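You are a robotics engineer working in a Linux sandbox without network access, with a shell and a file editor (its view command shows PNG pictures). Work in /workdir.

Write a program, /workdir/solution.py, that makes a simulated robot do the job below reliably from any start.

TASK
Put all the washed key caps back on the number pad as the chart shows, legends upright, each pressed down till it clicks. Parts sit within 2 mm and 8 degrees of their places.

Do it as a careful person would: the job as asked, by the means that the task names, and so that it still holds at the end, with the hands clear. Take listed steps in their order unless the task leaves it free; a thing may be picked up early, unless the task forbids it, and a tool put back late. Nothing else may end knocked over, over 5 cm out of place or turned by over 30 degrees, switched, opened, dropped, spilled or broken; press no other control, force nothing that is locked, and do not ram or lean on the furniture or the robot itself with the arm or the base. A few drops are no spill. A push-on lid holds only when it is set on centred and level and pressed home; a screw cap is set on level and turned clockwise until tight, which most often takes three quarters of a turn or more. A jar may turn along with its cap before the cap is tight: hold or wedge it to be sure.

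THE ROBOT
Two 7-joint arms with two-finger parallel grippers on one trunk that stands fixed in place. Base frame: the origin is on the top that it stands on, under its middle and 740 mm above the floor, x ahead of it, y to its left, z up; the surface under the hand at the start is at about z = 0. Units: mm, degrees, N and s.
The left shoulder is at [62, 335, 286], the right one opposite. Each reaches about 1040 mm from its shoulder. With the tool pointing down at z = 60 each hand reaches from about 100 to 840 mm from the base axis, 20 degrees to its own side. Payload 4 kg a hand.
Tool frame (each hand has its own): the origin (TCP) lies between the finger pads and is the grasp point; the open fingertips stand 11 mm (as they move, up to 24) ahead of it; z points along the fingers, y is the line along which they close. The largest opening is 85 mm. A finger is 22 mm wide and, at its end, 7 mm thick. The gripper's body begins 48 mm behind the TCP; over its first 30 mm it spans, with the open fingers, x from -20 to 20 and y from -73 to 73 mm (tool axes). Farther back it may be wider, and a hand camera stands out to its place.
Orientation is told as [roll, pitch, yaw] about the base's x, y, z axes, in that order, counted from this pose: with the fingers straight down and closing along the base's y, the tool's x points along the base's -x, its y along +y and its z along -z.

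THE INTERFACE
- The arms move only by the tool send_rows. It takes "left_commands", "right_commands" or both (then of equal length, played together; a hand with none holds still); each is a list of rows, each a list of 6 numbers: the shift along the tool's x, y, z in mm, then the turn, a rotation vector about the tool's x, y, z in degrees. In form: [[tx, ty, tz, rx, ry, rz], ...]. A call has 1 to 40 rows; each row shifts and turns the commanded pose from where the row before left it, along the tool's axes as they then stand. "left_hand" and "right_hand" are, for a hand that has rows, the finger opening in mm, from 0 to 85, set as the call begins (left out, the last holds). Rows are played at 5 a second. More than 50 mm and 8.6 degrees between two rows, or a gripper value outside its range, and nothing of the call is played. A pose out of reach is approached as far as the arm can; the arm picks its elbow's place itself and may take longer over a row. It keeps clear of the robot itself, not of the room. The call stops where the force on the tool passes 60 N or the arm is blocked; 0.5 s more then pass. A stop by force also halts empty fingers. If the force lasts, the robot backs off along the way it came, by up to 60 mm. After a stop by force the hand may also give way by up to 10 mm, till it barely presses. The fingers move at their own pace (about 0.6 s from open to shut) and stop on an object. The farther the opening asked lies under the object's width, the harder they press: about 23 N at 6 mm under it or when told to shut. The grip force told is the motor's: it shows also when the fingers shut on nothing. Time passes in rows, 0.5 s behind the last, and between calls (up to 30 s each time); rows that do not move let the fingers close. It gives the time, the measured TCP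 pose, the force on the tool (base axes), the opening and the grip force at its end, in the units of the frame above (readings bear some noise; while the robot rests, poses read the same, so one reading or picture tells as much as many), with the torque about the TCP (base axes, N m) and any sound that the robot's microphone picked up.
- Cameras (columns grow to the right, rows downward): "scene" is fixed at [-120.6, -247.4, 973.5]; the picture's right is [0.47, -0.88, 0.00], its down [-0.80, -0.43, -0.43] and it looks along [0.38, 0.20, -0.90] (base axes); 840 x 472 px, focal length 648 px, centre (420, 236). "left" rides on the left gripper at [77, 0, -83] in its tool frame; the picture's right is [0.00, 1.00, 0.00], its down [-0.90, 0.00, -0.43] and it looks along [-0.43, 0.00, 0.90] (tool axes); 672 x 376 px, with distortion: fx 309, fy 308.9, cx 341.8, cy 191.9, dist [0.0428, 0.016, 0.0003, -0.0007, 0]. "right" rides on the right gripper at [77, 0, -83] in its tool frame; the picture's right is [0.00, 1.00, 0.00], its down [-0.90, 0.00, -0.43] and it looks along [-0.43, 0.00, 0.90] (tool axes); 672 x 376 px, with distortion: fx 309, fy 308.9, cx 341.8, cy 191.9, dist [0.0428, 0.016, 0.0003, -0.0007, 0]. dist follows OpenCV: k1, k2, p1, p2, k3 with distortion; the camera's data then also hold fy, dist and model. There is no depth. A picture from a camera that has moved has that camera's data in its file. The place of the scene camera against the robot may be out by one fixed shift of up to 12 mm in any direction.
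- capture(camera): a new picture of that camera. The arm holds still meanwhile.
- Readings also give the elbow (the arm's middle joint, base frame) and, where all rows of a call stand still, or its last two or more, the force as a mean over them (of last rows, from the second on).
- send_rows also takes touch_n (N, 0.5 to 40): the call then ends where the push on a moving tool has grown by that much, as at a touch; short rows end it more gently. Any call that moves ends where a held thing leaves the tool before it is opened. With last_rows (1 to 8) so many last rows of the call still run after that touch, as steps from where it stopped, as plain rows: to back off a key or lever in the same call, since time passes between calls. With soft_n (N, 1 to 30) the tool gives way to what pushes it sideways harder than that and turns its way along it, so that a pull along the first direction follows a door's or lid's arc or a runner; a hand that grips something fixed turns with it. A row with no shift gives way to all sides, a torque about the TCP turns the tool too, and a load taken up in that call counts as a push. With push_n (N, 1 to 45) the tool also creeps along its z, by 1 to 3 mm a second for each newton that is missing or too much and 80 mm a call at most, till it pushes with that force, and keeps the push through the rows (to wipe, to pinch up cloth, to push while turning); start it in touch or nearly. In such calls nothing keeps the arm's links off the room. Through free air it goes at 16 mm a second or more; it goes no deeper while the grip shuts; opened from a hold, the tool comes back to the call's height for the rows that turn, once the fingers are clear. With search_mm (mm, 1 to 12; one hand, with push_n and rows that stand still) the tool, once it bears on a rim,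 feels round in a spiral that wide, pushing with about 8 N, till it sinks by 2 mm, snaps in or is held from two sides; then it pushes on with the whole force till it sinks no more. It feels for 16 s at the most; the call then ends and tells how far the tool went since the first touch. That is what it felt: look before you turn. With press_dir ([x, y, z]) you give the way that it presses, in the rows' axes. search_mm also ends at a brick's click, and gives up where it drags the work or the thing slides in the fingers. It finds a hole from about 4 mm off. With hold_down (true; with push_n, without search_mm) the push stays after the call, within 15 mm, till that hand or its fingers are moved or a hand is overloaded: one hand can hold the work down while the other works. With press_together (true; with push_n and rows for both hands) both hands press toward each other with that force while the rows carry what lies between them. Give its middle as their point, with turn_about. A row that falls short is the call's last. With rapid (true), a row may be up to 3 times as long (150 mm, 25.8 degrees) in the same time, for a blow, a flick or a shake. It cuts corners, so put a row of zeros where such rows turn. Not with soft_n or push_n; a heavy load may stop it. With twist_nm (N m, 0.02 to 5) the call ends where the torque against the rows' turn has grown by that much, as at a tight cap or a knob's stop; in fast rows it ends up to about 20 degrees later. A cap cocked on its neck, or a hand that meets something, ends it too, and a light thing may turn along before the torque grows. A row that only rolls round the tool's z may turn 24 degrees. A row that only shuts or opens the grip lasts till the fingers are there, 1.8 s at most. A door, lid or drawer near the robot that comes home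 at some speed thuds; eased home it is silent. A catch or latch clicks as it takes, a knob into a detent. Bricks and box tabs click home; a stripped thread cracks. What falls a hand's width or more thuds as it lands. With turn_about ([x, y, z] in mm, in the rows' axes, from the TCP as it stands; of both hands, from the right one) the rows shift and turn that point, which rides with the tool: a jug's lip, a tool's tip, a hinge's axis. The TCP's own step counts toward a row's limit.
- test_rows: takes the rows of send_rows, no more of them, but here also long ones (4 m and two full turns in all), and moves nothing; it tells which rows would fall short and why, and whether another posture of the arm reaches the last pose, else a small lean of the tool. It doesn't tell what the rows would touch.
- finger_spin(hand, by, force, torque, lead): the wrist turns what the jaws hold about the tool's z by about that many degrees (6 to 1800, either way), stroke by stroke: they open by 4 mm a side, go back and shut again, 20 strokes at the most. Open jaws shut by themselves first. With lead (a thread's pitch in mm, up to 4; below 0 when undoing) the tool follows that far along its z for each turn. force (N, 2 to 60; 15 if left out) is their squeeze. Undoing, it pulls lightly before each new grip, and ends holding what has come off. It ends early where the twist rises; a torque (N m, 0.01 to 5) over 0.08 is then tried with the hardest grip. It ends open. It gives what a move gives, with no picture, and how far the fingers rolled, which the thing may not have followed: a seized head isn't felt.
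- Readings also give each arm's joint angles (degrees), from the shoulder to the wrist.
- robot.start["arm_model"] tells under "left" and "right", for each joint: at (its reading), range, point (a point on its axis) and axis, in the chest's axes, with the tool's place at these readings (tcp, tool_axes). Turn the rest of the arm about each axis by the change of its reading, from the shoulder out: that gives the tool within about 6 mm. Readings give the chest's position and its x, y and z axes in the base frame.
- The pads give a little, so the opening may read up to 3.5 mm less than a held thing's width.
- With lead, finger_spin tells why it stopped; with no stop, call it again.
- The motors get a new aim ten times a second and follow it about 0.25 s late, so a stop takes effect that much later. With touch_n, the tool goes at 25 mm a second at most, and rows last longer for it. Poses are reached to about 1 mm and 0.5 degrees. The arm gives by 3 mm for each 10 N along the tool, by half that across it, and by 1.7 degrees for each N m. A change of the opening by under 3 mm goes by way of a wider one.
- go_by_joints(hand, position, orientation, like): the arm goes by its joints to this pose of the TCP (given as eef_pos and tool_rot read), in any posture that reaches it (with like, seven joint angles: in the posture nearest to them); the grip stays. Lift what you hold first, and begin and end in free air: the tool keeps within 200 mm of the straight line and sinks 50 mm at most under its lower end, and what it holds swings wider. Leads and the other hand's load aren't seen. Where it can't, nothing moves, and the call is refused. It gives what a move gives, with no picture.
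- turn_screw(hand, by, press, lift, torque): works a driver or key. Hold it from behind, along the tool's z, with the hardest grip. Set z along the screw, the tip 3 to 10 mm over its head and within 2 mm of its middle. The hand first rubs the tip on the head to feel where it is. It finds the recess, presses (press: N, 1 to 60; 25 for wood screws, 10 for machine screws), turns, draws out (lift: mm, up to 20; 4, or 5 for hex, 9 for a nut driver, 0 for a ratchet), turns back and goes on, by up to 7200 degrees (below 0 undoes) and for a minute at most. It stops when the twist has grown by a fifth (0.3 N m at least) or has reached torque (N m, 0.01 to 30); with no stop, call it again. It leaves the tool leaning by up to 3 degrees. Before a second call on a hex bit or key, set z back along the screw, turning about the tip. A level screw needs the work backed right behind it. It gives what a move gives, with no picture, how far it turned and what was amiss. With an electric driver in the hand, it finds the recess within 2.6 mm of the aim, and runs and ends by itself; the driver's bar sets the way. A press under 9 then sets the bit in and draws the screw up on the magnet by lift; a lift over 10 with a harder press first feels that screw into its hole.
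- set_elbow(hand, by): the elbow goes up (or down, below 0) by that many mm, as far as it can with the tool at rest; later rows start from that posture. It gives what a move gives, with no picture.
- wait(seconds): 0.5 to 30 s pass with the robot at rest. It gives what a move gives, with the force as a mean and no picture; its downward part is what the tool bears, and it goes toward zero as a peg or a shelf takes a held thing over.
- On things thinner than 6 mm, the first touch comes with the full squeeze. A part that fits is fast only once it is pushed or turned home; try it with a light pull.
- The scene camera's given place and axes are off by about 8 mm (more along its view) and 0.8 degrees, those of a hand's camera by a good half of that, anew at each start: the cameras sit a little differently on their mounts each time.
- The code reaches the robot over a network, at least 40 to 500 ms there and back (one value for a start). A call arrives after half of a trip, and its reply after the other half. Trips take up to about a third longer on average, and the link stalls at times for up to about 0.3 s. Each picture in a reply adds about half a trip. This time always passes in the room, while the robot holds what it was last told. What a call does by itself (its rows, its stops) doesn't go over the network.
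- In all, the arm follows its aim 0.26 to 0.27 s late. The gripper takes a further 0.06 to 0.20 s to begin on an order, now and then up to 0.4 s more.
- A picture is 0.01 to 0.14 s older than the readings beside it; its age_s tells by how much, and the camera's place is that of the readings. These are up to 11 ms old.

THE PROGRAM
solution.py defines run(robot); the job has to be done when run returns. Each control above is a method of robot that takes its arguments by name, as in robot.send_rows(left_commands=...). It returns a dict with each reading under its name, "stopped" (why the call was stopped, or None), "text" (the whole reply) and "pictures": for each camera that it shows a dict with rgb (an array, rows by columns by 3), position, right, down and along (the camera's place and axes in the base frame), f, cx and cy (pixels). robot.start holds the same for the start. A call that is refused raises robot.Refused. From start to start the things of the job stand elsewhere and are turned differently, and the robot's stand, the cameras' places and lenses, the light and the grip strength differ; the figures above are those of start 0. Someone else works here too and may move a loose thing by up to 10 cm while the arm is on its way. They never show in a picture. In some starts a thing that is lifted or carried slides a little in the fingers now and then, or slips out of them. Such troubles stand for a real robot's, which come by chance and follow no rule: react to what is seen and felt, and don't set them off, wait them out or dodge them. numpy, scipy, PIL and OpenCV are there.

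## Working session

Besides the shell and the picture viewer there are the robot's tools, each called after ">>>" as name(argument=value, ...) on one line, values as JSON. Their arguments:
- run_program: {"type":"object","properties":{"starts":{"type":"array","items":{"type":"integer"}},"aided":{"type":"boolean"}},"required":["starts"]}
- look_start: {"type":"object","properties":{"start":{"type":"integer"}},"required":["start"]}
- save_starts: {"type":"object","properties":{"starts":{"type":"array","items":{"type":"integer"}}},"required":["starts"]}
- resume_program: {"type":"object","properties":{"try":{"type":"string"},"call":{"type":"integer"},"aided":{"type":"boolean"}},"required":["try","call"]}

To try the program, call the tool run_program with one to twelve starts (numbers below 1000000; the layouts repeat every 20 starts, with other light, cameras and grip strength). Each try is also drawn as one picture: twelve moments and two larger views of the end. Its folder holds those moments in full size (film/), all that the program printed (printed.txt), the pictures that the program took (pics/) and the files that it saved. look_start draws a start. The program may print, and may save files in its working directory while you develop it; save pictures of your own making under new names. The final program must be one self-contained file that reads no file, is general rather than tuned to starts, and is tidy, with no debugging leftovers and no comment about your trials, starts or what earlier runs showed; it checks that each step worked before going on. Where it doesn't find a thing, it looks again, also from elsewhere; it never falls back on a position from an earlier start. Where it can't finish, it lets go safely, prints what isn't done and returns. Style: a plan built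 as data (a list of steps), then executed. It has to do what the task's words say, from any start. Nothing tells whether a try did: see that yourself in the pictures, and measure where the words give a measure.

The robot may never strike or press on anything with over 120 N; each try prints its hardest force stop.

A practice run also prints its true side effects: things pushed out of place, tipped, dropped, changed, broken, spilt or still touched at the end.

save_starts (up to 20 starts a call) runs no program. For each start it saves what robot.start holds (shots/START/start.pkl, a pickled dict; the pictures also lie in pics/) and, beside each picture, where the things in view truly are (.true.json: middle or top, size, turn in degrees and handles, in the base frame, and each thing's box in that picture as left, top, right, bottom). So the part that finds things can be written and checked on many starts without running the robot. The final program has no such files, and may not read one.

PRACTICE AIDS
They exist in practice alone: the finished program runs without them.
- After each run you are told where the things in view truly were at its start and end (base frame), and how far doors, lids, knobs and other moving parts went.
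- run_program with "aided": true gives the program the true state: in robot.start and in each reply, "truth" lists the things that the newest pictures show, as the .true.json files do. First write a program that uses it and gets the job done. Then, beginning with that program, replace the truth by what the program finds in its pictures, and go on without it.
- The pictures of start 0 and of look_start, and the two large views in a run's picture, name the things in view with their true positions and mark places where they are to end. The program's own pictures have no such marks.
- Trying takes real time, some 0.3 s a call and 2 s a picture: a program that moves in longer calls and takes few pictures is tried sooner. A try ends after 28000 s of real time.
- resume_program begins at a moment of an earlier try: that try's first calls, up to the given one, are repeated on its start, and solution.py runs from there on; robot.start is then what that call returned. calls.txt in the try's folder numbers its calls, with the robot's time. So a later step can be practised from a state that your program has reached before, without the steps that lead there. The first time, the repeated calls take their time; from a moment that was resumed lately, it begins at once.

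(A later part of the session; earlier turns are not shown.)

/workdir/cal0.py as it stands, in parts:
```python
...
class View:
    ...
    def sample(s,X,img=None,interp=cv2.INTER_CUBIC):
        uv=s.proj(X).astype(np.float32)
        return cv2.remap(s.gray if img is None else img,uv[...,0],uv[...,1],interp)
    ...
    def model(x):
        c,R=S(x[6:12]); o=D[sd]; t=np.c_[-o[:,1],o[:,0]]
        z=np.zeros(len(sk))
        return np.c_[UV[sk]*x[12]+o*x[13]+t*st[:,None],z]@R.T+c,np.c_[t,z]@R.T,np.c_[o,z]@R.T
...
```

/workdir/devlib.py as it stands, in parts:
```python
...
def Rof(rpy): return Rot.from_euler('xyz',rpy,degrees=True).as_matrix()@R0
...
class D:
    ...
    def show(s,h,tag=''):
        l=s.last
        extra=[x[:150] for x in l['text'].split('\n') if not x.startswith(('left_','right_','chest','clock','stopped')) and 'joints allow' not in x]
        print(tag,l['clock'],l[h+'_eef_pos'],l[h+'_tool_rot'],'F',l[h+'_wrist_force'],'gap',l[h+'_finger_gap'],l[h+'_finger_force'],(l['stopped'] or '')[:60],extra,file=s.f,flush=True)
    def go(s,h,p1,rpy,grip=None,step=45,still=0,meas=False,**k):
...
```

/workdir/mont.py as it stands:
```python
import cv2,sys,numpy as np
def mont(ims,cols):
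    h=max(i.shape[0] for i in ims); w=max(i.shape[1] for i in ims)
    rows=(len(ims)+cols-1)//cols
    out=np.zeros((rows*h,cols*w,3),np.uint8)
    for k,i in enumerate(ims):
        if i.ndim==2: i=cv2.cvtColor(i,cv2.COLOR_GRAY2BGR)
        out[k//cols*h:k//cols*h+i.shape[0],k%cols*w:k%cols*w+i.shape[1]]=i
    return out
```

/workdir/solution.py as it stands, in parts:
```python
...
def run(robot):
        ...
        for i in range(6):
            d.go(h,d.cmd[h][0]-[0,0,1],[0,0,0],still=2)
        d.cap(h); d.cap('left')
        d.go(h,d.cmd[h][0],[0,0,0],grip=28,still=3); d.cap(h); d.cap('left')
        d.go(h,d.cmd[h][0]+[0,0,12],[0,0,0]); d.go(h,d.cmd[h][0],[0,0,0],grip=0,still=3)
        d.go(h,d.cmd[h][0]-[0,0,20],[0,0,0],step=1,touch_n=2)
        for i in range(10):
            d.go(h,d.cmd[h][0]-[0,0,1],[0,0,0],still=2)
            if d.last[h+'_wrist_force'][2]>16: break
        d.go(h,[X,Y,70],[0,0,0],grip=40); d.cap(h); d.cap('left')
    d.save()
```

View /workdir/v/a.png

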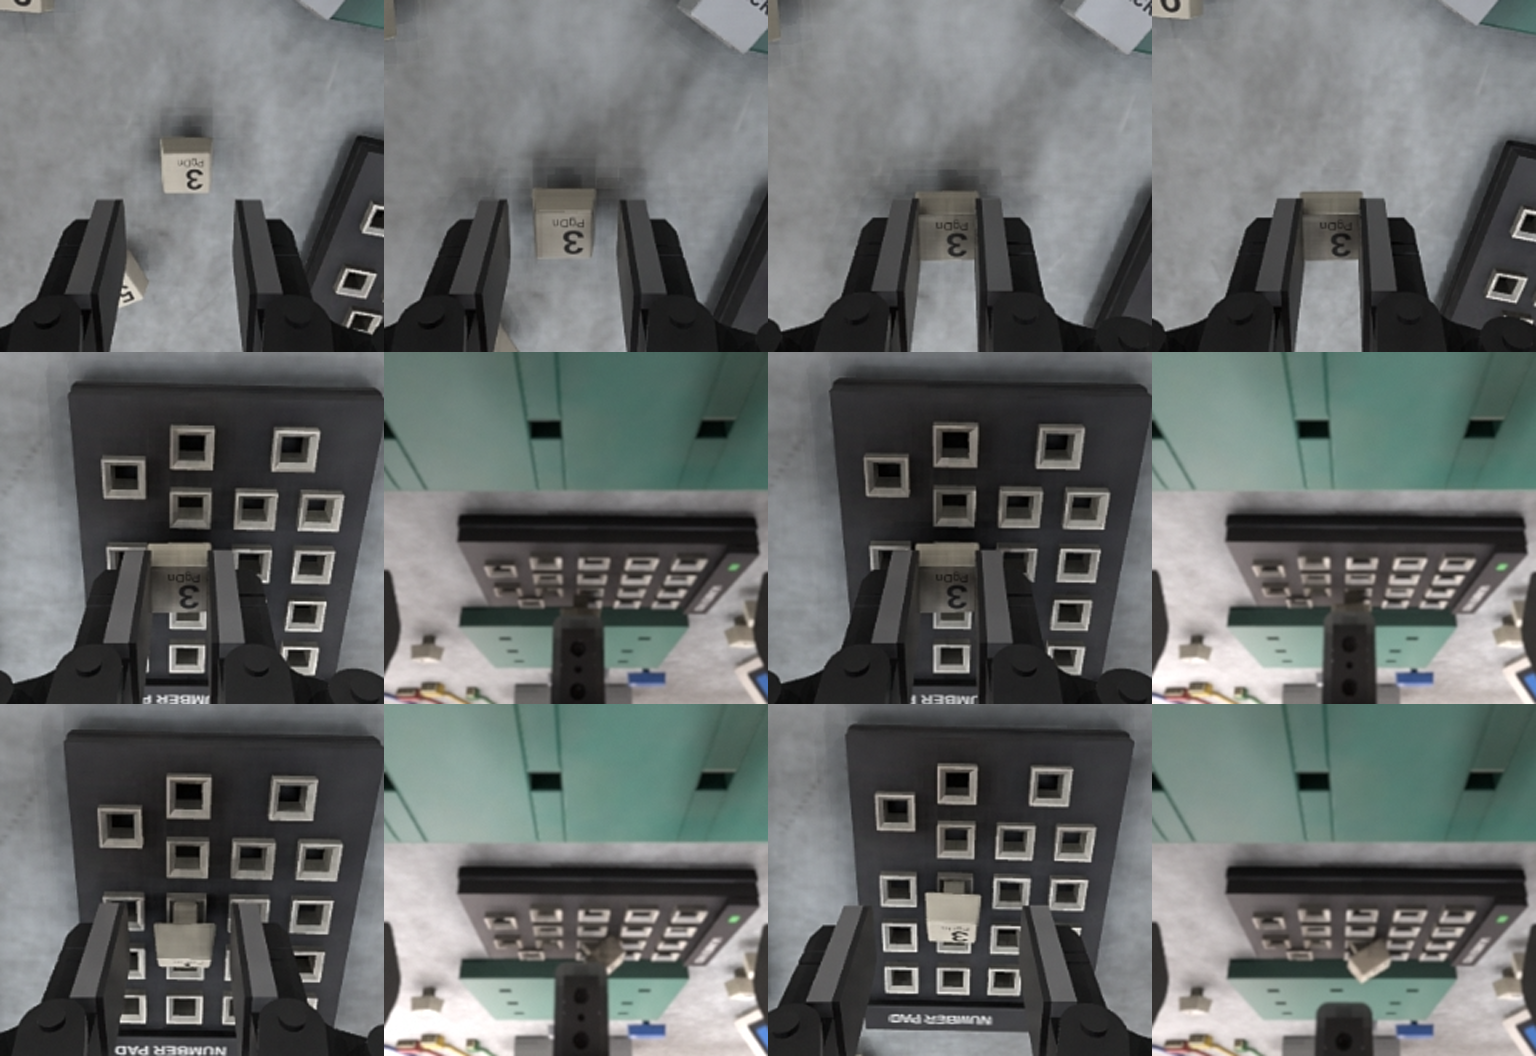

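```bash
cd /workdir
python3 - <<'E'
import pickle,numpy as np,cv2
from scipy.spatial.transform import Rotation as Rot
from devlib import Rof
from cal0 import View
from mont import mont
def sw(l,h):
    S=np.array([60,330 if h=='left' else -330,286.]); E=np.array(l[h+'_elbow']); W=np.array(l[h+'_eef_pos'])-310*Rof(l[h+'_tool_rot'])[:,2]
    a=(W-S)/np.linalg.norm(W-S); up=np.array([0,0,1.])-a[2]*a; up/=np.linalg.norm(up); side=np.cross(a,up)
    return round(np.degrees(np.arctan2((E-S)@side,(E-S)@up))), round(np.linalg.norm(W-S))
for f in ['004_start0','005_start0']:
    L=pickle.load(open(f'runs/{f}/log.pkl','rb'))
    for h,r,l,t in L[::2]: print(l['right_eef_pos'],l['right_tool_rot'],l['right_joint angles'],sw(l,'right'))
M=[]
for s in range(20):
    st=pickle.load(open(f'shots/{s}/start.pkl','rb'))
    if s<8: print(s,sw(st,'left'),sw(st,'right'))
    for h in('left','right'):
        v=View(st['pictures'][h]); R=Rof(st[h+'_tool_rot']); M.append(np.r_[R.T@(v.p0-st[h+'_eef_pos']),Rot.from_matrix(R.T@v.R0).as_euler('ZYX',degrees=True),v.f,v.c,v.k])
np.set_printoptions(suppress=True,linewidth=200)
M=np.array(M); print(M.mean(0).round(3),M.std(0).round(3))
for h in ('left','right'):
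    m=st['arm_model'][h]; q=np.radians(m['at']); P=np.array(m['point']); A=np.array(m['axis']); tcp=np.array(m['tcp']); T=np.array(m['tool_axes']).T
    for i in range(7):
        R=Rot.from_rotvec(-q[i]*A[i]).as_matrix()
        P[i+1:]=(P[i+1:]-P[i])@R.T+P[i]; A[i+1:]=A[i+1:]@R.T; tcp=R@(tcp-P[i])+P[i]; T=R@T
    print(P.round(1).tolist(),A.round(2).tolist(),tcp.round(1),T.round(2).tolist())
ims=[]
for s in range(20):
    st=pickle.load(open(f'shots/{s}/start.pkl','rb')); v=View(st['pictures']['scene'])
    x,y=np.meshgrid(np.arange(700,-100,-3.),np.arange(600,-700,-3.),indexing='ij')
    im=v.sample(np.stack([x,y,0*x],-1),v.rgb)[:,:,::-1].copy()
    im=np.clip(im*(130/np.median(im[100:200,150:300])),0,255).astype(np.uint8)
    cv2.putText(im,str(s),(5,25),0,0.8,(0,0,255),2); ims.append(im)
cv2.imwrite('v/a.png',mont(ims,4))
E
```

```text
[298.3, -130.0, 69.9] [0.0, -0.1, 0.0] [2.8, 36.9, -51.6, 128.8, 50.5, 37.6, 88.1] (30, 325)
[299.0, -130.3, 61.0] [0.1, 25.2, 0.2] [-7.8, 56.5, -58.8, 109.8, 33.2, 60.3, 113.3] (47, 425)
[309.1, -129.9, 60.4] [25.0, -0.2, -0.1] [-12.4, 36.2, -37.7, 140.3, 117.0, -2.8, 44.7] (23, 263)
[299.4, -110.2, 60.5] [0.0, -0.3, 70.0] [58.2, 28.7, 20.9, 128.9, 156.5, -25.7, 51.7] (-9, 334)
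[298.7, -149.3, 60.2] [-0.1, 0.1, -89.9] [80.6, 39.2, 62.7, 134.0, 122.2, -41.8, -64.4] (-35, 311)
[299.4, -149.6, 120.8] [0.1, 0.1, -90.0] [89.2, 30.5, 72.4, 130.2, 138.9, -47.6, -79.0] (-33, 332)
[339.9, -189.1, 59.8] [-0.1, 0.1, -0.2] [52.2, 30.1, 34.2, 130.9, 143.6, -28.4, 11.1] (-16, 325)
[373.8, -69.2, 34.6] [0.1, 0.0, -0.1] [62.8, 41.0, 33.7, 114.5, 141.4, -35.9, -3.3] (-21, 412)
[375.4, -69.2, 35.2] [0.0, 0.2, 0.4] [62.7, 41.1, 33.9, 114.1, 141.7, -36.4, -3.0] (-21, 414)
[193.6, -81.4, 71.3] [0.3, -0.2, -79.0] [-78.2, -35.4, -119.1, 133.9, -52.1, 39.5, 99.5] (-32, 298)
[194.9, -80.9, 37.6] [0.2, -0.2, -79.1] [-84.1, -39.7, -126.4, 135.4, -62.2, 35.3, 108.4] (-31, 290)
[299.3, -120.2, 54.0] [0.1, -0.2, 0.0] [-121.8, -30.8, -151.7, 129.2, -32.8, 26.6, 176.5] (-14, 327)
[300.8, -119.3, 52.7] [0.3, -0.2, -0.1] [-123.0, -30.9, -153.0, 129.1, -32.3, 26.1, 175.9] (-14, 327)
[300.8, -119.5, 53.2] [0.1, -0.2, 0.0] [-122.6, -30.9, -152.7, 129.0, -32.0, 26.3, 175.6] (-15, 328)
[298.9, -118.7, 69.3] [-0.4, -0.2, -0.1] [-119.2, -28.9, -149.2, 128.0, -28.9, 29.9, 172.3] (-16, 333)
[178.9, -135.8, 69.7] [-0.3, -0.1, -53.8] [-92.7, -24.7, -135.7, 143.3, -43.3, 25.0, 121.0] (-19, 248)
[179.8, -135.5, 37.8] [-0.2, -0.2, -53.9] [-77.0, -49.7, -104.7, 144.6, -73.3, 50.2, 156.0] (-50, 238)
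[319.1, -101.4, 55.1] [-0.1, 0.0, -0.1] [-119.6, -33.4, -148.8, 123.9, -33.3, 31.2, 175.7] (-17, 355)
[319.8, -100.6, 53.0] [0.0, 0.0, -0.1] [-119.9, -33.6, -149.1, 123.8, -33.7, 30.8, 176.0] (-17, 355)
[319.7, -100.7, 53.5] [-0.1, 0.0, 0.0] [-119.7, -33.6, -149.0, 123.8, -33.5, 31.0, 175.8] (-17, 355)
[318.6, -101.2, 70.2] [-0.4, 0.0, 0.0] [-117.3, -31.6, -146.3, 123.0, -30.7, 34.0, 173.1] (-18, 359)
0 (-11, 557) (46, 533)
1 (-18, 490) (37, 509)
2 (-49, 506) (19, 562)
3 (-15, 536) (22, 522)
4 (-20, 616) (-18, 493)
5 (-18, 645) (57, 475)
6 (-16, 501) (16, 519)
7 (-14, 503) (41, 557)
[ 76.924   0.063 -82.926  89.978  -0.011 -25.483 309.    308.9   341.8   191.9     0.043   0.016   0.     -0.001   0.   ] [0.417 0.463 0.421 0.052 0.054 0.052 0.    0.    0.    0.    0.    0.    0.    0.    0.   ]
[[60.0, 330.0, -128.3], [60.0, 335.4, 0.0], [59.9, 341.8, 210.3], [59.9, 335.4, 420.8], [59.9, 329.0, 629.2], [60.0, 328.8, 735.1], [60.0, 328.6, 902.5]] [[0.0, 0.0, -1.0], [-0.0, 1.0, 0.0], [-0.0, 0.0, 1.0], [-0.0, 1.0, -0.0], [0.0, 0.0, 1.0], [-0.0, 1.0, -0.0], [-0.0, -0.0, 1.0]] [  60.   328.6 1044.6] [[-1.0, 0.0, -0.0], [-0.0, -1.0, -0.0], [-0.0, -0.0, 1.0]]
[[60.0, -330.0, -128.3], [60.0, -335.4, 0.0], [59.9, -341.7, 210.4], [60.0, -335.4, 420.8], [59.9, -329.0, 629.1], [60.0, -328.8, 735.1], [59.9, -328.6, 902.6]] [[0.0, 0.0, 1.0], [-0.0, 1.0, 0.0], [-0.0, -0.0, -1.0], [0.0, 1.0, -0.0], [0.0, -0.0, -1.0], [-0.0, 1.0, -0.0], [0.0, -0.0, -1.0]] [  59.9 -328.6 1044.6] [[-1.0, 0.0, -0.0], [-0.0, -1.0, 0.0], [-0.0, 0.0, 1.0]]
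```

View /workdir/v/a.png

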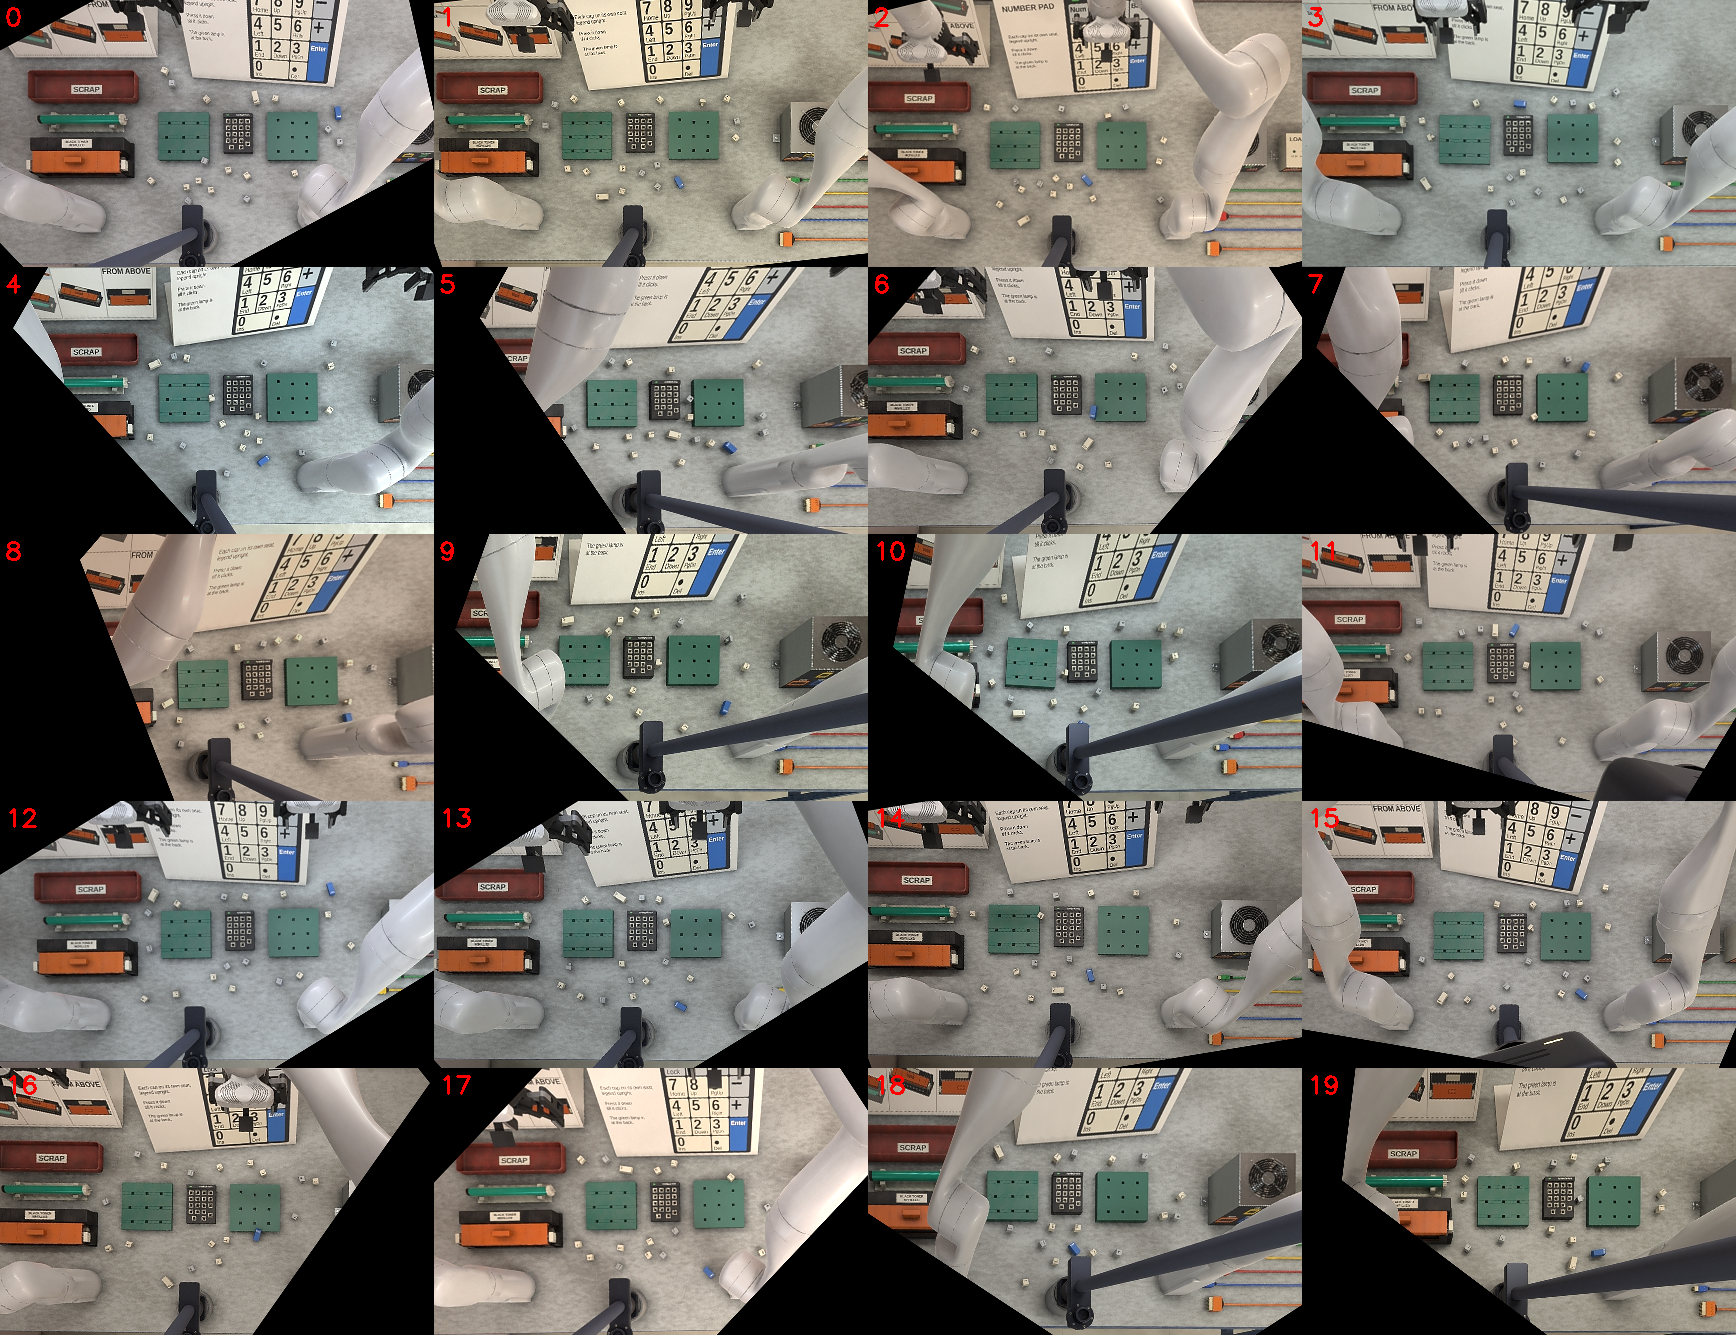

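```bash
cd /workdir
mkdir -p parts mains; cat > parts/00_head.py <<'E'
"""Put the washed key caps back on the number pad.

Units are mm, degrees and N. Poses are 4 x 4 matrices, in the base frame unless
their name says otherwise. A cap's frame has its origin in the middle of its
bounding box, x to the right of the legend, y up the legend and z out of its top.
"""
import base64
import itertools
import zlib
from dataclasses import dataclass, field

import cv2
import numpy as np
from scipy.optimize import least_squares
from scipy.spatial.transform import Rotation

E
cat > parts/10_geom.py <<'E'

# ---------------------------------------------------------------- geometry

X, Y, Z = np.eye(3)
TOOL_DOWN = np.diag([-1.0, 1.0, -1.0])


class Trouble(Exception):
    """A step did not work out; the caller may look again and retry."""


def unit(v):
    return v / np.maximum(np.linalg.norm(v, axis=-1, keepdims=True), 1e-9)


def turn(axis, degrees):
    """Rotation matrices about one axis, for one angle or an array of them."""
    return Rotation.from_rotvec(np.multiply.outer(degrees, axis), degrees=True).as_matrix()


def pose(rotation=np.eye(3), position=(0, 0, 0)):
    rotation, position = np.asarray(rotation), np.asarray(position)
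    out = np.zeros(np.broadcast_shapes(rotation.shape[:-2], position.shape[:-1]) + (4, 4))
    out[..., :3, :3], out[..., :3, 3], out[..., 3, 3] = rotation, position, 1
    return out


def twist(six):
    """The pose made by a shift and a rotation vector."""
    six = np.asarray(six, float)
    return pose(Rotation.from_rotvec(six[..., 3:], degrees=True).as_matrix(), six[..., :3])


def untwist(T):
    spin = Rotation.from_matrix(T[..., :3, :3]).as_rotvec(degrees=True)
    return np.concatenate([T[..., :3, 3], spin], -1)


def inverse(T):
    return np.linalg.inv(T)


def apply(T, points):
    return points @ np.swapaxes(T[..., :3, :3], -1, -2) + T[..., None, :3, 3]


def shifted(T, by):
    return pose(position=by) @ T


def angle_between(a, b):
    return np.degrees(np.arccos(np.clip(np.sum(unit(a) * unit(b), -1), -1, 1)))


def tilt_of(T):
    return angle_between(T[..., :3, 2], Z)


def wrap(degrees):
    return (degrees + 180) % 360 - 180


def grid(*axes):
    """Every combination of the given values, one a row."""
    return np.stack(np.meshgrid(*axes, indexing="ij"), -1).reshape(-1, len(axes)).astype(float)


def tool_down(position, yaw):
    return pose(turn(Z, yaw) @ TOOL_DOWN, position)

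E
cat > parts/20_view.py <<'E'

# ---------------------------------------------------------------- pictures

class View:
    """A picture and the camera that took it."""

    def __init__(self, picture, correction=np.eye(4)):
        self.rgb = picture["rgb"].astype(np.float32)
        self.gray = self.rgb.mean(2)
        axes = np.column_stack([picture["right"], picture["down"], picture["along"]])
        self.given = pose(Rotation.from_matrix(axes).as_matrix(), picture["position"])
        self.pose = self.given @ correction
        self.focal = np.array([picture["f"], picture.get("fy", picture["f"])])
        self.centre = np.array([picture["cx"], picture["cy"]])
        self.lens = picture.get("dist", np.zeros(5))

    @property
    def eye(self):
        return self.pose[:3, 3]

    def project(self, points):
        q = (points - self.eye) @ self.pose[:3, :3]
        depth = np.maximum(q[..., 2], 1.0)
        x, y = np.clip(q[..., 0] / depth, -3, 3), np.clip(q[..., 1] / depth, -3, 3)
        k1, k2, p1, p2, k3 = self.lens
        r2 = x * x + y * y
        gain = 1 + r2 * (k1 + r2 * (k2 + r2 * k3))
        u = x * gain + 2 * p1 * x * y + p2 * (r2 + 2 * x * x)
        v = y * gain + 2 * p2 * x * y + p1 * (r2 + 2 * y * y)
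        return np.stack([u, v], -1) * self.focal + self.centre

    def inside(self, pixels, margin=3):
        size = np.array(self.gray.shape[::-1])
        return np.all((pixels >= margin) & (pixels < size - 1 - margin), -1)

    def sample(self, points, image=None):
        """The picture's values at a two-dimensional array of points in the room."""
        return pixel_values(self.gray if image is None else image, self.project(points))


def pixel_values(image, pixels):
    return cv2.remap(image, pixels.astype(np.float32), None, cv2.INTER_CUBIC,
                     borderMode=cv2.BORDER_REPLICATE)


def edge_profiles(view, image, points, outward, along, reach):
    """How the picture changes across model edges, every quarter of a pixel.

    Gives the edges' pixels, their normals in the picture, the offsets along these
    and the fall of the picture's value at each offset.
    """
    pixels = view.project(points)
    tangent = unit(view.project(points + 0.1 * along) - pixels)
    normal = tangent[:, ::-1] * [-1, 1]
    side = np.sum((view.project(points + 0.1 * outward) - pixels) * normal, 1)
    normal *= np.where(side < 0, -1, 1)[:, None]
    steps = np.arange(-reach - 0.75, reach + 0.76, 0.25)
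    line = pixels[:, None] + steps[:, None] * normal[:, None]
    values = np.mean([pixel_values(image, line + k * tangent[:, None]) for k in (-1, 0, 1)], 0)
    return pixels, normal, steps[3:-3], values[:, :-6] - values[:, 6:]


def peak_offsets(steps, strength):
    """Where each row peaks, to a fraction of a step, and how high; 0 for a peak at its end."""
    best = strength.argmax(1)
    index, rows = np.clip(best, 1, len(steps) - 2), np.arange(len(strength))
    a, b, c = (strength[rows, index + k] for k in (-1, 0, 1))
    fraction = np.clip(0.5 * (a - c) / np.minimum(a - 2 * b + c, -1e-6), -1, 1)
    return steps[index] + fraction * (steps[1] - steps[0]), b * (best == index)

E
cat > parts/30_pad.py <<'E'

# ---------------------------------------------------------------- the pad

PITCH = 19.05
RIM = 5.9           # half the width of a seat's white rim
RIM_HEIGHT = 15.5   # the pad's frame lies on the rims, in the middle of the seats
SEATS = {name: np.array([(key.column - 1.5) * PITCH, (2 - key.row) * PITCH, 0])
         for name, key in KEYS.items()}
SIDES = np.array([X, Y, -X, -Y])


def spot_pad(view, near, radius):
    """The pad's pose, roughly, from the pattern of its light rims on a dark plate."""
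    span = np.arange(-radius - 70, radius + 70.1)
    points = np.stack([*np.meshgrid(span + near[0], span + near[1]),
                       np.full((len(span),) * 2, RIM_HEIGHT)], -1)
    plan = np.log(np.maximum(view.sample(points), 0) + 10)
    plan[~view.inside(view.project(points))] = np.median(plan)
    local = np.stack(np.meshgrid(*[np.arange(-70, 70.1)] * 2), -1)
    off = np.min([np.abs(local - seat[:2]).max(-1) for seat in SEATS.values()], 0)
    plate = np.maximum(np.abs(local[..., 0]) - 40, np.abs(local[..., 1] - 4) - 56)
    pattern = np.where(plate < 0, np.exp(-((off - 4.9) / 1.6) ** 2), 0.0)
    pattern[plate < 0] -= pattern[plate < 0].mean()
    pattern[(plate > 8) & (plate < 13)] = 0.1
    pattern[plate < 0] -= pattern.sum() / np.sum(plate < 0)
    best = (-np.inf, None)
    for yaw in range(0, 360, 3):
        spin = cv2.getRotationMatrix2D((70, 70), -yaw, 1)
        turned = cv2.warpAffine(pattern.astype(np.float32), spin, (141, 141))
        _, score, _, (i, j) = cv2.minMaxLoc(cv2.matchTemplate(plan, turned, cv2.TM_CCOEFF_NORMED))
        if score > best[0]:
            best = score, pose(turn(Z, yaw), points[j + 70, i + 70])
    return best


def rim_edges(view, pad, names, reach):
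    """Measures those outer edges of the seats' rims that stand against the dark plate."""
    seat, side, step = grid(range(len(names)), range(4), (-3.5, 0, 3.5)).T
    outward = SIDES[side.astype(int)]
    along = np.cross(Z, outward)
    local = np.array([SEATS[name] for name in names])[seat.astype(int)]
    local = local + RIM * outward + step[:, None] * along
    points, outward, along = apply(pad, local), outward @ pad[:3, :3].T, along @ pad[:3, :3].T
    pixels, normal, steps, fall = edge_profiles(view, view.gray, points, outward, along, reach)
    offset, strength = peak_offsets(steps, fall)
    wanted = (np.sum((view.eye - points) * outward, 1) < 0) & view.inside(pixels)
    good = wanted & (strength > max(12, 0.3 * np.percentile(strength, 75)))
    return local[good], (pixels + offset[:, None] * normal)[good], normal[good]


def fit_pad(views, pad, names, reaches, free_camera=False):
    """Fits the pad's pose to the rims; with free_camera also the camera's place on its mount.

    Gives the pad, the camera's correction and how many edges agree with them in each view.
    """
    start = [view.pose for view in views]
    free = np.arange(11) if free_camera else np.array([0, 1, 3, 10])
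    prior = np.array([30, 30, 2, 30, 6, 6, 8, 1, 1, 1, 1])

    def unpack(some):
        values = np.zeros(11)
        values[free] = some
        for view, camera in zip(views, start):
            view.pose = camera @ twist(values[4:10])
        return pad @ pose(turn(Z, values[3]), values[:3]), values

    def errors(some, edges):
        placed, values = unpack(some)
        return [np.sum((view.project(apply(placed, local)) - pixels) * normal, 1) + values[10]
                for view, (local, pixels, normal) in zip(views, edges)]

    some = np.zeros(len(free))
    for reach in reaches:
        placed, _ = unpack(some)
        edges = [rim_edges(view, placed, names, reach) for view in views]
        some = least_squares(lambda s: np.concatenate(errors(s, edges) + [0.3 * s / prior[free]]),
                             some, loss="soft_l1", f_scale=0.3).x
    agreeing = [int(np.sum(np.abs(e) < 0.8)) for e in errors(some, edges)]
    placed, values = unpack(some)
    return placed, twist(values[4:10]), agreeing


def calibrate_camera(views, near):
    """The pad's pose and the error in a hand camera's given place, from views all round the pad."""
    seats = np.array(list(SEATS.values()))
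    spotted = [spot_pad(view, near, 35) for view in views]
    guess = max(spotted, key=lambda found: found[0])[1]
    seen = [view.project(apply(placed, seats)) for view, (_, placed) in zip(views, spotted)]

    def errors(values):
        placed = apply(guess @ pose(turn(Z, values[2]), [*values[:2], 0]), seats)
        for view in views:
            view.pose = view.given @ twist([*values[3:], 0, 0, 0])
        return np.ravel([view.project(placed) - pixels for view, pixels in zip(views, seen)])

    rough = least_squares(errors, np.zeros(6), loss="soft_l1", f_scale=1.5).x
    errors(rough)
    guess = guess @ pose(turn(Z, rough[2]), [*rough[:2], 0])
    pad, correction, agreeing = fit_pad(views, guess, list(KEYS), (5, 4, 3, 2, 1.5, 1.5), True)
    return pad, twist([*rough[3:], 0, 0, 0]) @ correction, agreeing

E
cat > parts/05_keys.py <<'E'

# ---------------------------------------------------------------- the chart

@dataclass(frozen=True)
class Key:
    column: float
    row: float          # counted from the back, where the green lamp is
    colour: str = "cream"
    shape: str = "square"


KEYS = {
    "Num Lock": Key(0, 0, "grey"), "/": Key(1, 0, "grey"),
    "*": Key(2, 0, "grey"), "Back": Key(3, 0, "grey"),
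    "7": Key(0, 1), "8": Key(1, 1), "9": Key(2, 1), "-": Key(3, 1, "grey"),
    "4": Key(0, 2), "5": Key(1, 2), "6": Key(2, 2), "+": Key(3, 2, "grey"),
    "1": Key(0, 3), "2": Key(1, 3), "3": Key(2, 3), "Enter": Key(3, 3.5, "blue", "tall"),
    "0": Key(0.5, 4, shape="wide"), "Del": Key(2, 4),
}

E
cat > parts/60_arm.py <<'E'

# ---------------------------------------------------------------- the arms

class Kinematics:
    """An arm's joint angles for a tool pose, with the elbow as high as it goes."""

    def __init__(self, model, chest):
        points, axes = np.array(model["point"]), np.array(model["axis"])
        tool = pose(np.array(model["tool_axes"]).T, model["tcp"])
        for i, reading in enumerate(model["at"]):
            back = turn(unit(axes[i]), -reading)
            back = pose(back, points[i] - back @ points[i])
            points[i + 1:], axes[i + 1:] = apply(back, points[i + 1:]), axes[i + 1:] @ back[:3, :3].T
            tool = back @ tool
        self.signs = np.sign(axes.sum(1))
        self.shoulder = np.array([*points[0, :2], points[1, 2]]) + chest
        self.upper, self.fore, self.hand = np.diff([*points[[1, 3, 5], 2], tool[2, 3]])
        self.tool_at_zero = tool[:3, :3]

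    def solve(self, tools):
        """Joint angles, elbows, wrists and the margin, in degrees, to an awkward posture."""
        wrist = tools[:, :3, 3] - self.hand * tools[:, :3, 2]
        line = wrist - self.shoulder
        span = np.linalg.norm(line, axis=1)
        a, b = self.upper, self.fore
        cos_bend = (span ** 2 - a * a - b * b) / (2 * a * b)
        bend = np.degrees(np.arccos(np.clip(cos_bend, -1, 1)))
        lead = np.degrees(np.arccos(np.clip((span ** 2 + a * a - b * b) / (2 * a * span), -1, 1)))
        heading = np.degrees(np.arctan2(line[:, 1], line[:, 0]))
        lean = angle_between(line, Z) - lead
        elbow = self.shoulder + a * (turn(Z, heading) @ turn(Y, lean))[:, :, 2]
        forearm = turn(Z, heading) @ turn(Y, lean + bend)
        rest = forearm.transpose(0, 2, 1) @ tools[:, :3, :3] @ self.tool_at_zero.T
        roll = np.degrees(np.arctan2(rest[:, 1, 2], rest[:, 0, 2]))
        nod = angle_between(rest[:, :, 2], Z)
        spin = np.degrees(np.arctan2(rest[:, 2, 1], -rest[:, 2, 0]))
        joints = np.column_stack([heading, lean, 0 * lean, bend, roll, nod, spin]) * self.signs
        margin = np.min([143.5 - bend, bend - 15, lean, nod - 6, 112 - nod,
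                         125 - np.abs(roll), 168 - np.abs(spin), 150 - np.abs(heading)], 0)
        return joints, elbow, wrist, margin


def yaw_and_lean(tool):
    """Splits a tool's turn into a yaw about the vertical and a lean that follows it."""
    up = -tool[:3, 2]
    lean = unit(np.cross(Z, up)) * angle_between(Z, up)
    level = Rotation.from_rotvec(-lean, degrees=True).as_matrix() @ tool[:3, :3] @ TOOL_DOWN
    return np.degrees(np.arctan2(level[1, 0], level[0, 0])), lean


def between(a, b, extra_yaw=0, step=40.0):
    """Tool poses from a (left out) to b, one for each row of a move."""
    (yaw_a, lean_a), (yaw_b, lean_b) = yaw_and_lean(a), yaw_and_lean(b)
    sweep = wrap(yaw_b - yaw_a) + extra_yaw
    shift = b[:3, 3] - a[:3, 3]
    count = max(np.linalg.norm(shift) / step, np.hypot(sweep, np.linalg.norm(lean_b - lean_a)) / 7.5)
    part = np.linspace(0, 1, int(count) + 2)[1:, None]
    leans = Rotation.from_rotvec(lean_a + part * (lean_b - lean_a), degrees=True).as_matrix()
    return pose(leans @ turn(Z, yaw_a + part[:, 0] * sweep) @ TOOL_DOWN, a[:3, 3] + part * shift)


class Arm:
    """One arm with its gripper and camera."""

    def __init__(self, robot, side):
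        self.robot, self.side = robot, side
        self.reading = robot.start
        self.kinematics = Kinematics(robot.start["arm_model"][side], robot.start["chest position"])
        self.aim = self.tool
        self.opening = 85.0
        self.correction = np.eye(4)
        self.mounts = [untwist(inverse(self.tool) @ View(robot.start["pictures"][side]).given)]

    def read(self, name):
        return np.array(self.reading[f"{self.side}_{name}"], float)

    @property
    def tool(self):
        spin = Rotation.from_euler("xyz", self.read("tool_rot"), degrees=True).as_matrix()
        return pose(spin @ TOOL_DOWN, self.read("eef_pos"))

    @property
    def mount(self):
        """The camera's pose in the tool's frame."""
        return twist(np.median(self.mounts, 0)) @ self.correction

    @property
    def gap(self):
        return float(self.read("finger_gap"))

    @property
    def push(self):
        return float(self.read("wrist_force")[2])

    def look(self):
        view = View(self.robot.capture(camera=self.side)["pictures"][self.side], self.correction)
        self.mounts.append(untwist(inverse(self.tool) @ view.given))
        view.tool, view.gap, view.side = view.pose @ inverse(self.mount), self.gap, self.side
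        return view

    def follow(self, tools, opening=None, rest=0, **options):
        """Sends the tool through the poses; tells whether it got to the last one."""
        if opening is not None:
            self.opening = options[f"{self.side}_hand"] = float(opening)
        tools = np.concatenate([tools, np.repeat(tools[-1:], rest, 0)])
        for first in range(0, len(tools), 40):
            part = tools[first:first + 40]
            rows = untwist(inverse(np.concatenate([[self.aim], part[:-1]])) @ part)
            self.reading = self.robot.send_rows(**{f"{self.side}_commands": rows.tolist()}, **options)
            if self.reading["stopped"] or "out of reach" in self.reading["text"]:
                self.aim = self.tool
                return False
            self.aim = part[-1]
        return True

    def move(self, tool, step=40.0, **options):
        return self.follow(between(self.aim, tool, step=step), **options)

    def grip(self, opening):
        self.follow(self.aim[None], opening, rest=2)

    def settle(self, tool, within=0.3, tries=5):
        """Nudges the tool till it reads the pose asked; gives the distance that is left."""
        for attempt in range(tries + 1):
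            miss = untwist(inverse(self.tool) @ tool)
            off = np.linalg.norm(miss[:3])
            if attempt == tries or (off < within and np.linalg.norm(miss[3:]) < 0.6):
                break
            self.move(self.aim @ twist(miss * (1.0 if off > 2 else 0.75)))
        self.aim = tool
        return off

    def raise_elbow(self):
        """Brings the arm back to the posture that the plans assume, if it has drifted from it."""
        joints, elbow, _, _ = (part[0] for part in self.kinematics.solve(self.aim[None]))
        if np.linalg.norm(self.read("elbow") - elbow) > 70:
            self.reading = self.robot.set_elbow(hand=self.side, by=float(elbow[2] - self.read("elbow")[2]))

E
cat > build.sh <<'E'
#!/bin/bash
# usage: build.sh [main file]
cd /workdir; cat parts/*.py > core.py; cat core.py $1 > solution.py; python3 -m py_compile solution.py
E
chmod +x build.sh; cat > mains/kin.py <<'E'
import pickle
def run(robot):
    f=open('log.txt','w')
    A={s:Arm(robot,s) for s in('left','right')}
    log=[]
    def show(a,tag):
        j,e,w,m=a.kinematics.solve(a.aim[None])
        ex=[x[:110] for x in a.reading['text'].split('\n') if not x.startswith(('left_','right_','chest','clock')) and 'joints allow' not in x]
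        print(tag,a.reading['clock'],a.read('joint angles').round().astype(int),j[0].round().astype(int),(a.read('elbow')-e[0]).round(),(a.tool[:3,3]-a.aim[:3,3]).round(1),m.round(),ex,file=f,flush=True)
    L,R=A['left'],A['right']
    for a in (L,R):
        show(a,'start'); a.raise_elbow(); show(a,'elbow')
    L.move(tool_down([380,300,250],60)); show(L,'park')
    for p,y in [([380,-150,250],-40),([300,-110,80],0),([300,-110,80],-100),([300,-110,80],-200),([200,-60,80],-130),([400,-300,80],-60),([300,-110,80],0)]:
        R.move(tool_down(p,y)); show(R,f'go {p} {y}'); R.raise_elbow(); show(R,'   elbow')
    rng=np.random.default_rng(0)
    for i in range(12):
        T=tool_down([300+rng.uniform(-40,40),-110+rng.uniform(-40,40),70],rng.choice([0,-90]))
        R.move(T); e=[np.linalg.norm(R.tool[:3,3]-T[:3,3]).round(2)]
        for k in range(5): e.append(R.settle(T,0.01,1).round(2))
        T2=shifted(T,[0,0,-5]); R.move(T2,step=1.5)
        print([float(x) for x in e],(R.tool[:3,3]-T2[:3,3]).round(1),file=f)
    # pictures of the hand and the pole
    R.move(tool_down([300,-80,150],0),opening=16)
    L.move(pose(turn(X,-55)@turn(Z,-90)@TOOL_DOWN,[300,110,230])) if 0 else None
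    L.move(tool_down([330,250,250],160)); L.move(tool_down([300,250,250],270)); show(L,'L')
    L.move(pose(turn(X,-50)@turn(Z,270)@TOOL_DOWN,[300,130,230])); show(L,'L'); log.append(L.look())
    R.move(tool_down([300,-80,150],-90)); log.append(L.look())
    R.move(tool_down([300,-80,250],-90)); log.append(L.look())
    R.move(tool_down([300,-80,250],0)); log.append(L.look())
    L.move(tool_down([300,250,250],270)); L.move(tool_down([300,250,250],160))
    R.move(tool_down([250,-80,150],-100)); R.move(pose(turn(Y,35)@turn(Z,-180)@TOOL_DOWN,[220,-80,150])); show(R,'pole'); log.append(R.look())
    R.move(pose(turn(Y,35)@turn(Z,-180)@TOOL_DOWN,[220,60,150])); show(R,'pole'); log.append(R.look())
    pickle.dump([(v.rgb.astype(np.uint8),v.given,R.tool) for v in log],open('log.pkl','wb'))
E
./build.sh mains/kin.py; python3 - <<'E'
import pickle,numpy as np,time
from core import *
np.set_printoptions(suppress=True,linewidth=200,precision=2)
L=pickle.load(open('runs/004_start0/log.pkl','rb'))
Vs=[View(r['pictures'][h]) for h,r,l,t in L][:14]
t=time.time()
pad,c,ag=calibrate_camera(Vs,[300,-110]); print(untwist(pad),untwist(c),ag,time.time()-t)
for s in range(20):
    st=pickle.load(open(f'shots/{s}/start.pkl','rb')); sc,P=spot_pad(View(st['pictures']['scene']),[320,0],260); print(s,round(sc,2),untwist(P)[[0,1,5]],end='; ')
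E
```

```text
[ 299.42 -110.33   15.36   -0.     -0.    -90.06] [ 4.08 -1.96 -7.7   0.39  0.13  0.01] [108, 108, 110, 106, 108, 100, 117, 108, 120, 123, 120, 129, 114, 114] 11.07176160812378
0 0.62 [ 292. -115.  -90.]; 1 0.58 [295. -18. -90.]; 2 0.64 [267.  -1. -90.]; 3 0.57 [287. -48. -90.]; 4 0.6 [ 310. -111.  -90.]; 5 0.51 [292. -85. -90.]; 6 0.61 [310.   4. -90.]; 7 0.55 [307. -14. -90.]; 8 0.51 [ 255. -164.  -87.]; 9 0.52 [319.  -8. -90.]; 10 0.53 [306. -37. -90.]; 11 0.59 [305.   2. -90.]; 12 0.62 [ 304. -119.  -90.]; 13 0.57 [305. -24. -90.]; 14 0.48 [316.  -1. -90.]; 15 0.61 [296. -29. -90.]; 16 0.57 [286.  -4. -90.]; 17 0.63 [292. -94. -90.]; 18 0.52 [313.   8. -90.]; 19 0.46 [ 298. -162.  -90.]; 
```

>>> run_program(starts=[0])

```text
start 0: the program ran to its end; ended at 152 s after 114 calls; force stops 0; side effects: none; picture: runs/006_start0/film.png
truly, at the start (base frame, mm): lock key cap middle [105.0, 36.0, 9.0], turned 56.0 degrees; slash key cap middle [110.0, -136.0, 9.0], turned -129.0 degrees; star key cap middle [277.0, -408.0, 9.0], turned -177.0 degrees; back key cap middle [221.0, -13.0, 14.0], turned -24.0 degrees; seven key cap middle [404.0, -17.0, 9.0], turned 42.0 degrees; eight key cap middle [145.0, 41.0, 9.0], turned 7.0 degrees; nine key cap middle [137.0, -31.0, 9.0], turned -173.0 degrees; minus key cap middle [450.0, 84.0, 9.0], turned 89.0 degrees; four key cap middle [164.0, 6.0, 9.0], turned 3.0 degrees; five key cap middle [179.0, -136.0, 9.0], turned -144.0 degrees; six key cap middle [487.0, 106.0, 9.0], turned 156.0 degrees; plus key cap middle [314.0, -374.0, 9.0], turned -134.0 degrees; one key cap middle [405.0, -220.0, 9.0], turned -105.0 degrees; two key cap middle [186.0, -276.0, 9.0], turned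 20.0 degrees; three key cap middle [195.0, -81.0, 9.0], turned -169.0 degrees; enter key cap middle [363.0, -404.0, 9.0], turned 96.0 degrees
truly, at the end (base frame, mm): lock key cap middle [105.0, 36.0, 9.0], turned 56.0 degrees; slash key cap middle [110.0, -136.0, 9.0], turned -129.0 degrees; star key cap middle [277.0, -408.0, 9.0], turned -177.0 degrees; back key cap middle [221.0, -13.0, 14.0], turned -24.0 degrees; seven key cap middle [404.0, -17.0, 9.0], turned 42.0 degrees; eight key cap middle [145.0, 41.0, 9.0], turned 7.0 degrees; nine key cap middle [137.0, -31.0, 9.0], turned -173.0 degrees; minus key cap middle [450.0, 84.0, 9.0], turned 89.0 degrees; four key cap middle [164.0, 6.0, 9.0], turned 3.0 degrees; five key cap middle [179.0, -136.0, 9.0], turned -144.0 degrees; plus key cap middle [314.0, -374.0, 9.0], turned -134.0 degrees; one key cap middle [405.0, -220.0, 9.0], turned -105.0 degrees; two key cap middle [186.0, -276.0, 9.0], turned 20.0 degrees; three key cap middle [195.0, -81.0, 9.0], turned -169.0 degrees; enter key cap middle [363.0, -404.0, 9.0], turned 96.0 degrees; zero key cap middle [409.0, -161.0, 9.0], turned 13.0 degrees
```

```bash
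cd /workdir; D=$(ls -d runs/* | tail -1); cat $D/log.txt | cut -c1-260; python3 -c "
import pickle,cv2
from mont import mont
L=pickle.load(open('$D/log.pkl','rb'))
cv2.imwrite('v/a.png',mont([l[0][::-1,::-1,::-1] for l in L],2))"
```

```text
start 0.0 [ 24  29 -18  82   9  70 137] [ 36  28   0  83   0  70 144] [28. 38. -4.] [0. 0. 0.] [24.] []
elbow 0.0 [ 24  29 -18  82   9  70 137] [ 36  28   0  83   0  70 144] [28. 38. -4.] [0. 0. 0.] [24.] []
start 0.0 [-44  34 -84  87  33  89 141] [  5  12   0  88   0  79 175] [  68. -173.  -59.] [0. 0. 0.] [-7.] []
elbow 2.8 [-15  14 -26  88   6  80 168] [  5  12   0  88   0  79 175] [  7. -40.  -1.] [-0.1  0.   0. ] [-7.] []
park 5.0 [  3   6  -3 112   0  62 114] [  5   6   0 112   0  63 115] [-1. 11. -1.] [-1.3  0.6 -0.9] [6.] []
go [380, -150, 250] -40 6.9 [  7  14 -27 104   7  64 103] [ 29  12   0 105   0  64 111] [ 21. -31.  -3.] [-1.7 -1.1 -0.2] [12.] []
   elbow 6.9 [  7  14 -27 104   7  64 103] [ 29  12   0 105   0  64 111] [ 21. -31.  -3.] [-1.7 -1.1 -0.2] [12.] []
go [300, -110, 80] 0 8.9 [ 21  28 -28 126  25  30 112] [ 43  25   0 127   0  28 137] [ 55. -56. -11.] [-2.   0.4 -0.2] [16.] []
   elbow 10.2 [ 32  26 -13 127  12  28 126] [ 43  25   0 127   0  28 137] [ 26. -29.  -2.] [-1.5 -0.1 -0.2] [16.] []
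go [300, -110, 80] -100 13.6 [ 53  25  14 127 -13  29  51] [ 43  25   0 127   0  28  37] [-22.  21.  -5.] [-0.4 -0.3  0. ] [16.] []
   elbow 13.6 [ 53  25  14 127 -13  29  51] [ 43  25   0 127   0  28  37] [-22.  21.  -5.] [-0.4 -0.3  0. ] [16.] []
go [300, -110, 80] -200 17.0 [ 75  30  44 128 -37  35 -23] [ 43  25   0 127   0  28 -62] [-69.  83. -18.] [ 0.5 -0.5 -0.5] [16.] []
   elbow 18.5 [ 60  26  24 128 -21  30 -40] [ 43  25   0 127   0  28 -62] [-32.  40.  -4.] [ 0.  -0.8  0.2] [16.] []
go [200, -60, 80] -130 21.2 [ 66  23   4 131  -4  26  -8] [ 63  23   0 131   0  26 -13] [-5.  1.  1.] [-0.8 -0.3  1.1] [13.] []
   elbow 21.2 [ 66  23   4 131  -4  26  -8] [ 63  23   0 131   0  26 -13] [-5.  1.  1.] [-0.8 -0.3  1.1] [13.] []
go [400, -300, 80] -60 23.8 [-11  28 -20 123  18  32  98] [  5  26   0 124   0  29 115] [  5. -58.  -5.] [-0.2 -2.2  0.5] [19.] []
   elbow 23.8 [-11  28 -20 123  18  32  98] [  5  26   0 124   0  29 115] [  5. -58.  -5.] [-0.2 -2.2  0.5] [19.] []
go [300, -110, 80] 0 26.4 [ 17  30 -33 126  30  32 107] [ 43  25   0 127   0  28 137] [ 68. -65. -12.] [-0.4  0.4  0. ] [16.] []
   elbow 27.6 [ 25  27 -23 126  21  30 117] [ 43  25   0 127   0  28 137] [ 44. -45.  -6.] [ 0.  -0.1  0.2] [16.] []
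[1.58, 0.87, 0.68, 0.92, 0.75, 0.85] [-0.4  0.1  0.8]
[1.33, 0.83, 0.53, 0.74, 0.46, 1.0] [ 1.  -0.3  0. ]
[0.13, 0.25, 0.24, 0.59, 1.03, 0.49] [ 0.4 -0.2  1.7]
[1.34, 0.65, 1.09, 0.74, 0.6, 0.72] [-0.7  0.3  1.2]
[1.02, 1.17, 0.85, 0.37, 0.6, 0.6] [-0.4 -0.8 -0.5]
[0.95, 0.31, 1.0, 0.84, 0.9, 0.52] [0.1 0.5 0.3]
[0.46, 0.97, 1.13, 1.11, 0.56, 0.85] [ 0.2 -0.4  0. ]
[0.9, 0.2, 1.32, 1.0, 0.66, 0.63] [-0.4 -0.1  0.2]
[0.94, 0.59, 0.94, 0.74, 0.87, 0.87] [ 0.2 -0.6  0. ]
[0.98, 0.71, 1.58, 0.45, 0.75, 0.59] [-0.1 -0.5 -0.7]
[1.75, 0.5, 0.12, 0.02, 1.01, 1.02] [-0.7  0.   0.5]
[1.69, 0.57, 0.74, 0.79, 1.27, 1.08] [-0.1  0.4  0.5]
L 127.5 [  10   -3   -7  121    0   62 -107] [  18   -3    0  121    0   62 -108] [ 1.  3. -1.] [0.5 0.6 0.7] [-3.] []
L 129.4 [ -2  11   8 138 -60  62 -35] [ -9  11   0 138 -60  61 -36] [-1. -5.  2.] [-0.1  0.   0.6] [6.] []
pole 149.5 [ 47  32  14 109 -26  74 -17] [ 37  31   0 109 -21  70 -24] [-20.  26.  -1.] [-0.5  0.5  0.1] [31.] []
pole 151.7 [ 56  40  11  90 -32  80 -31] [ 49  41   0  89 -27  76 -37] [-24.  19.   0.] [-0.8 -1.1  2.8] [36.] []
```

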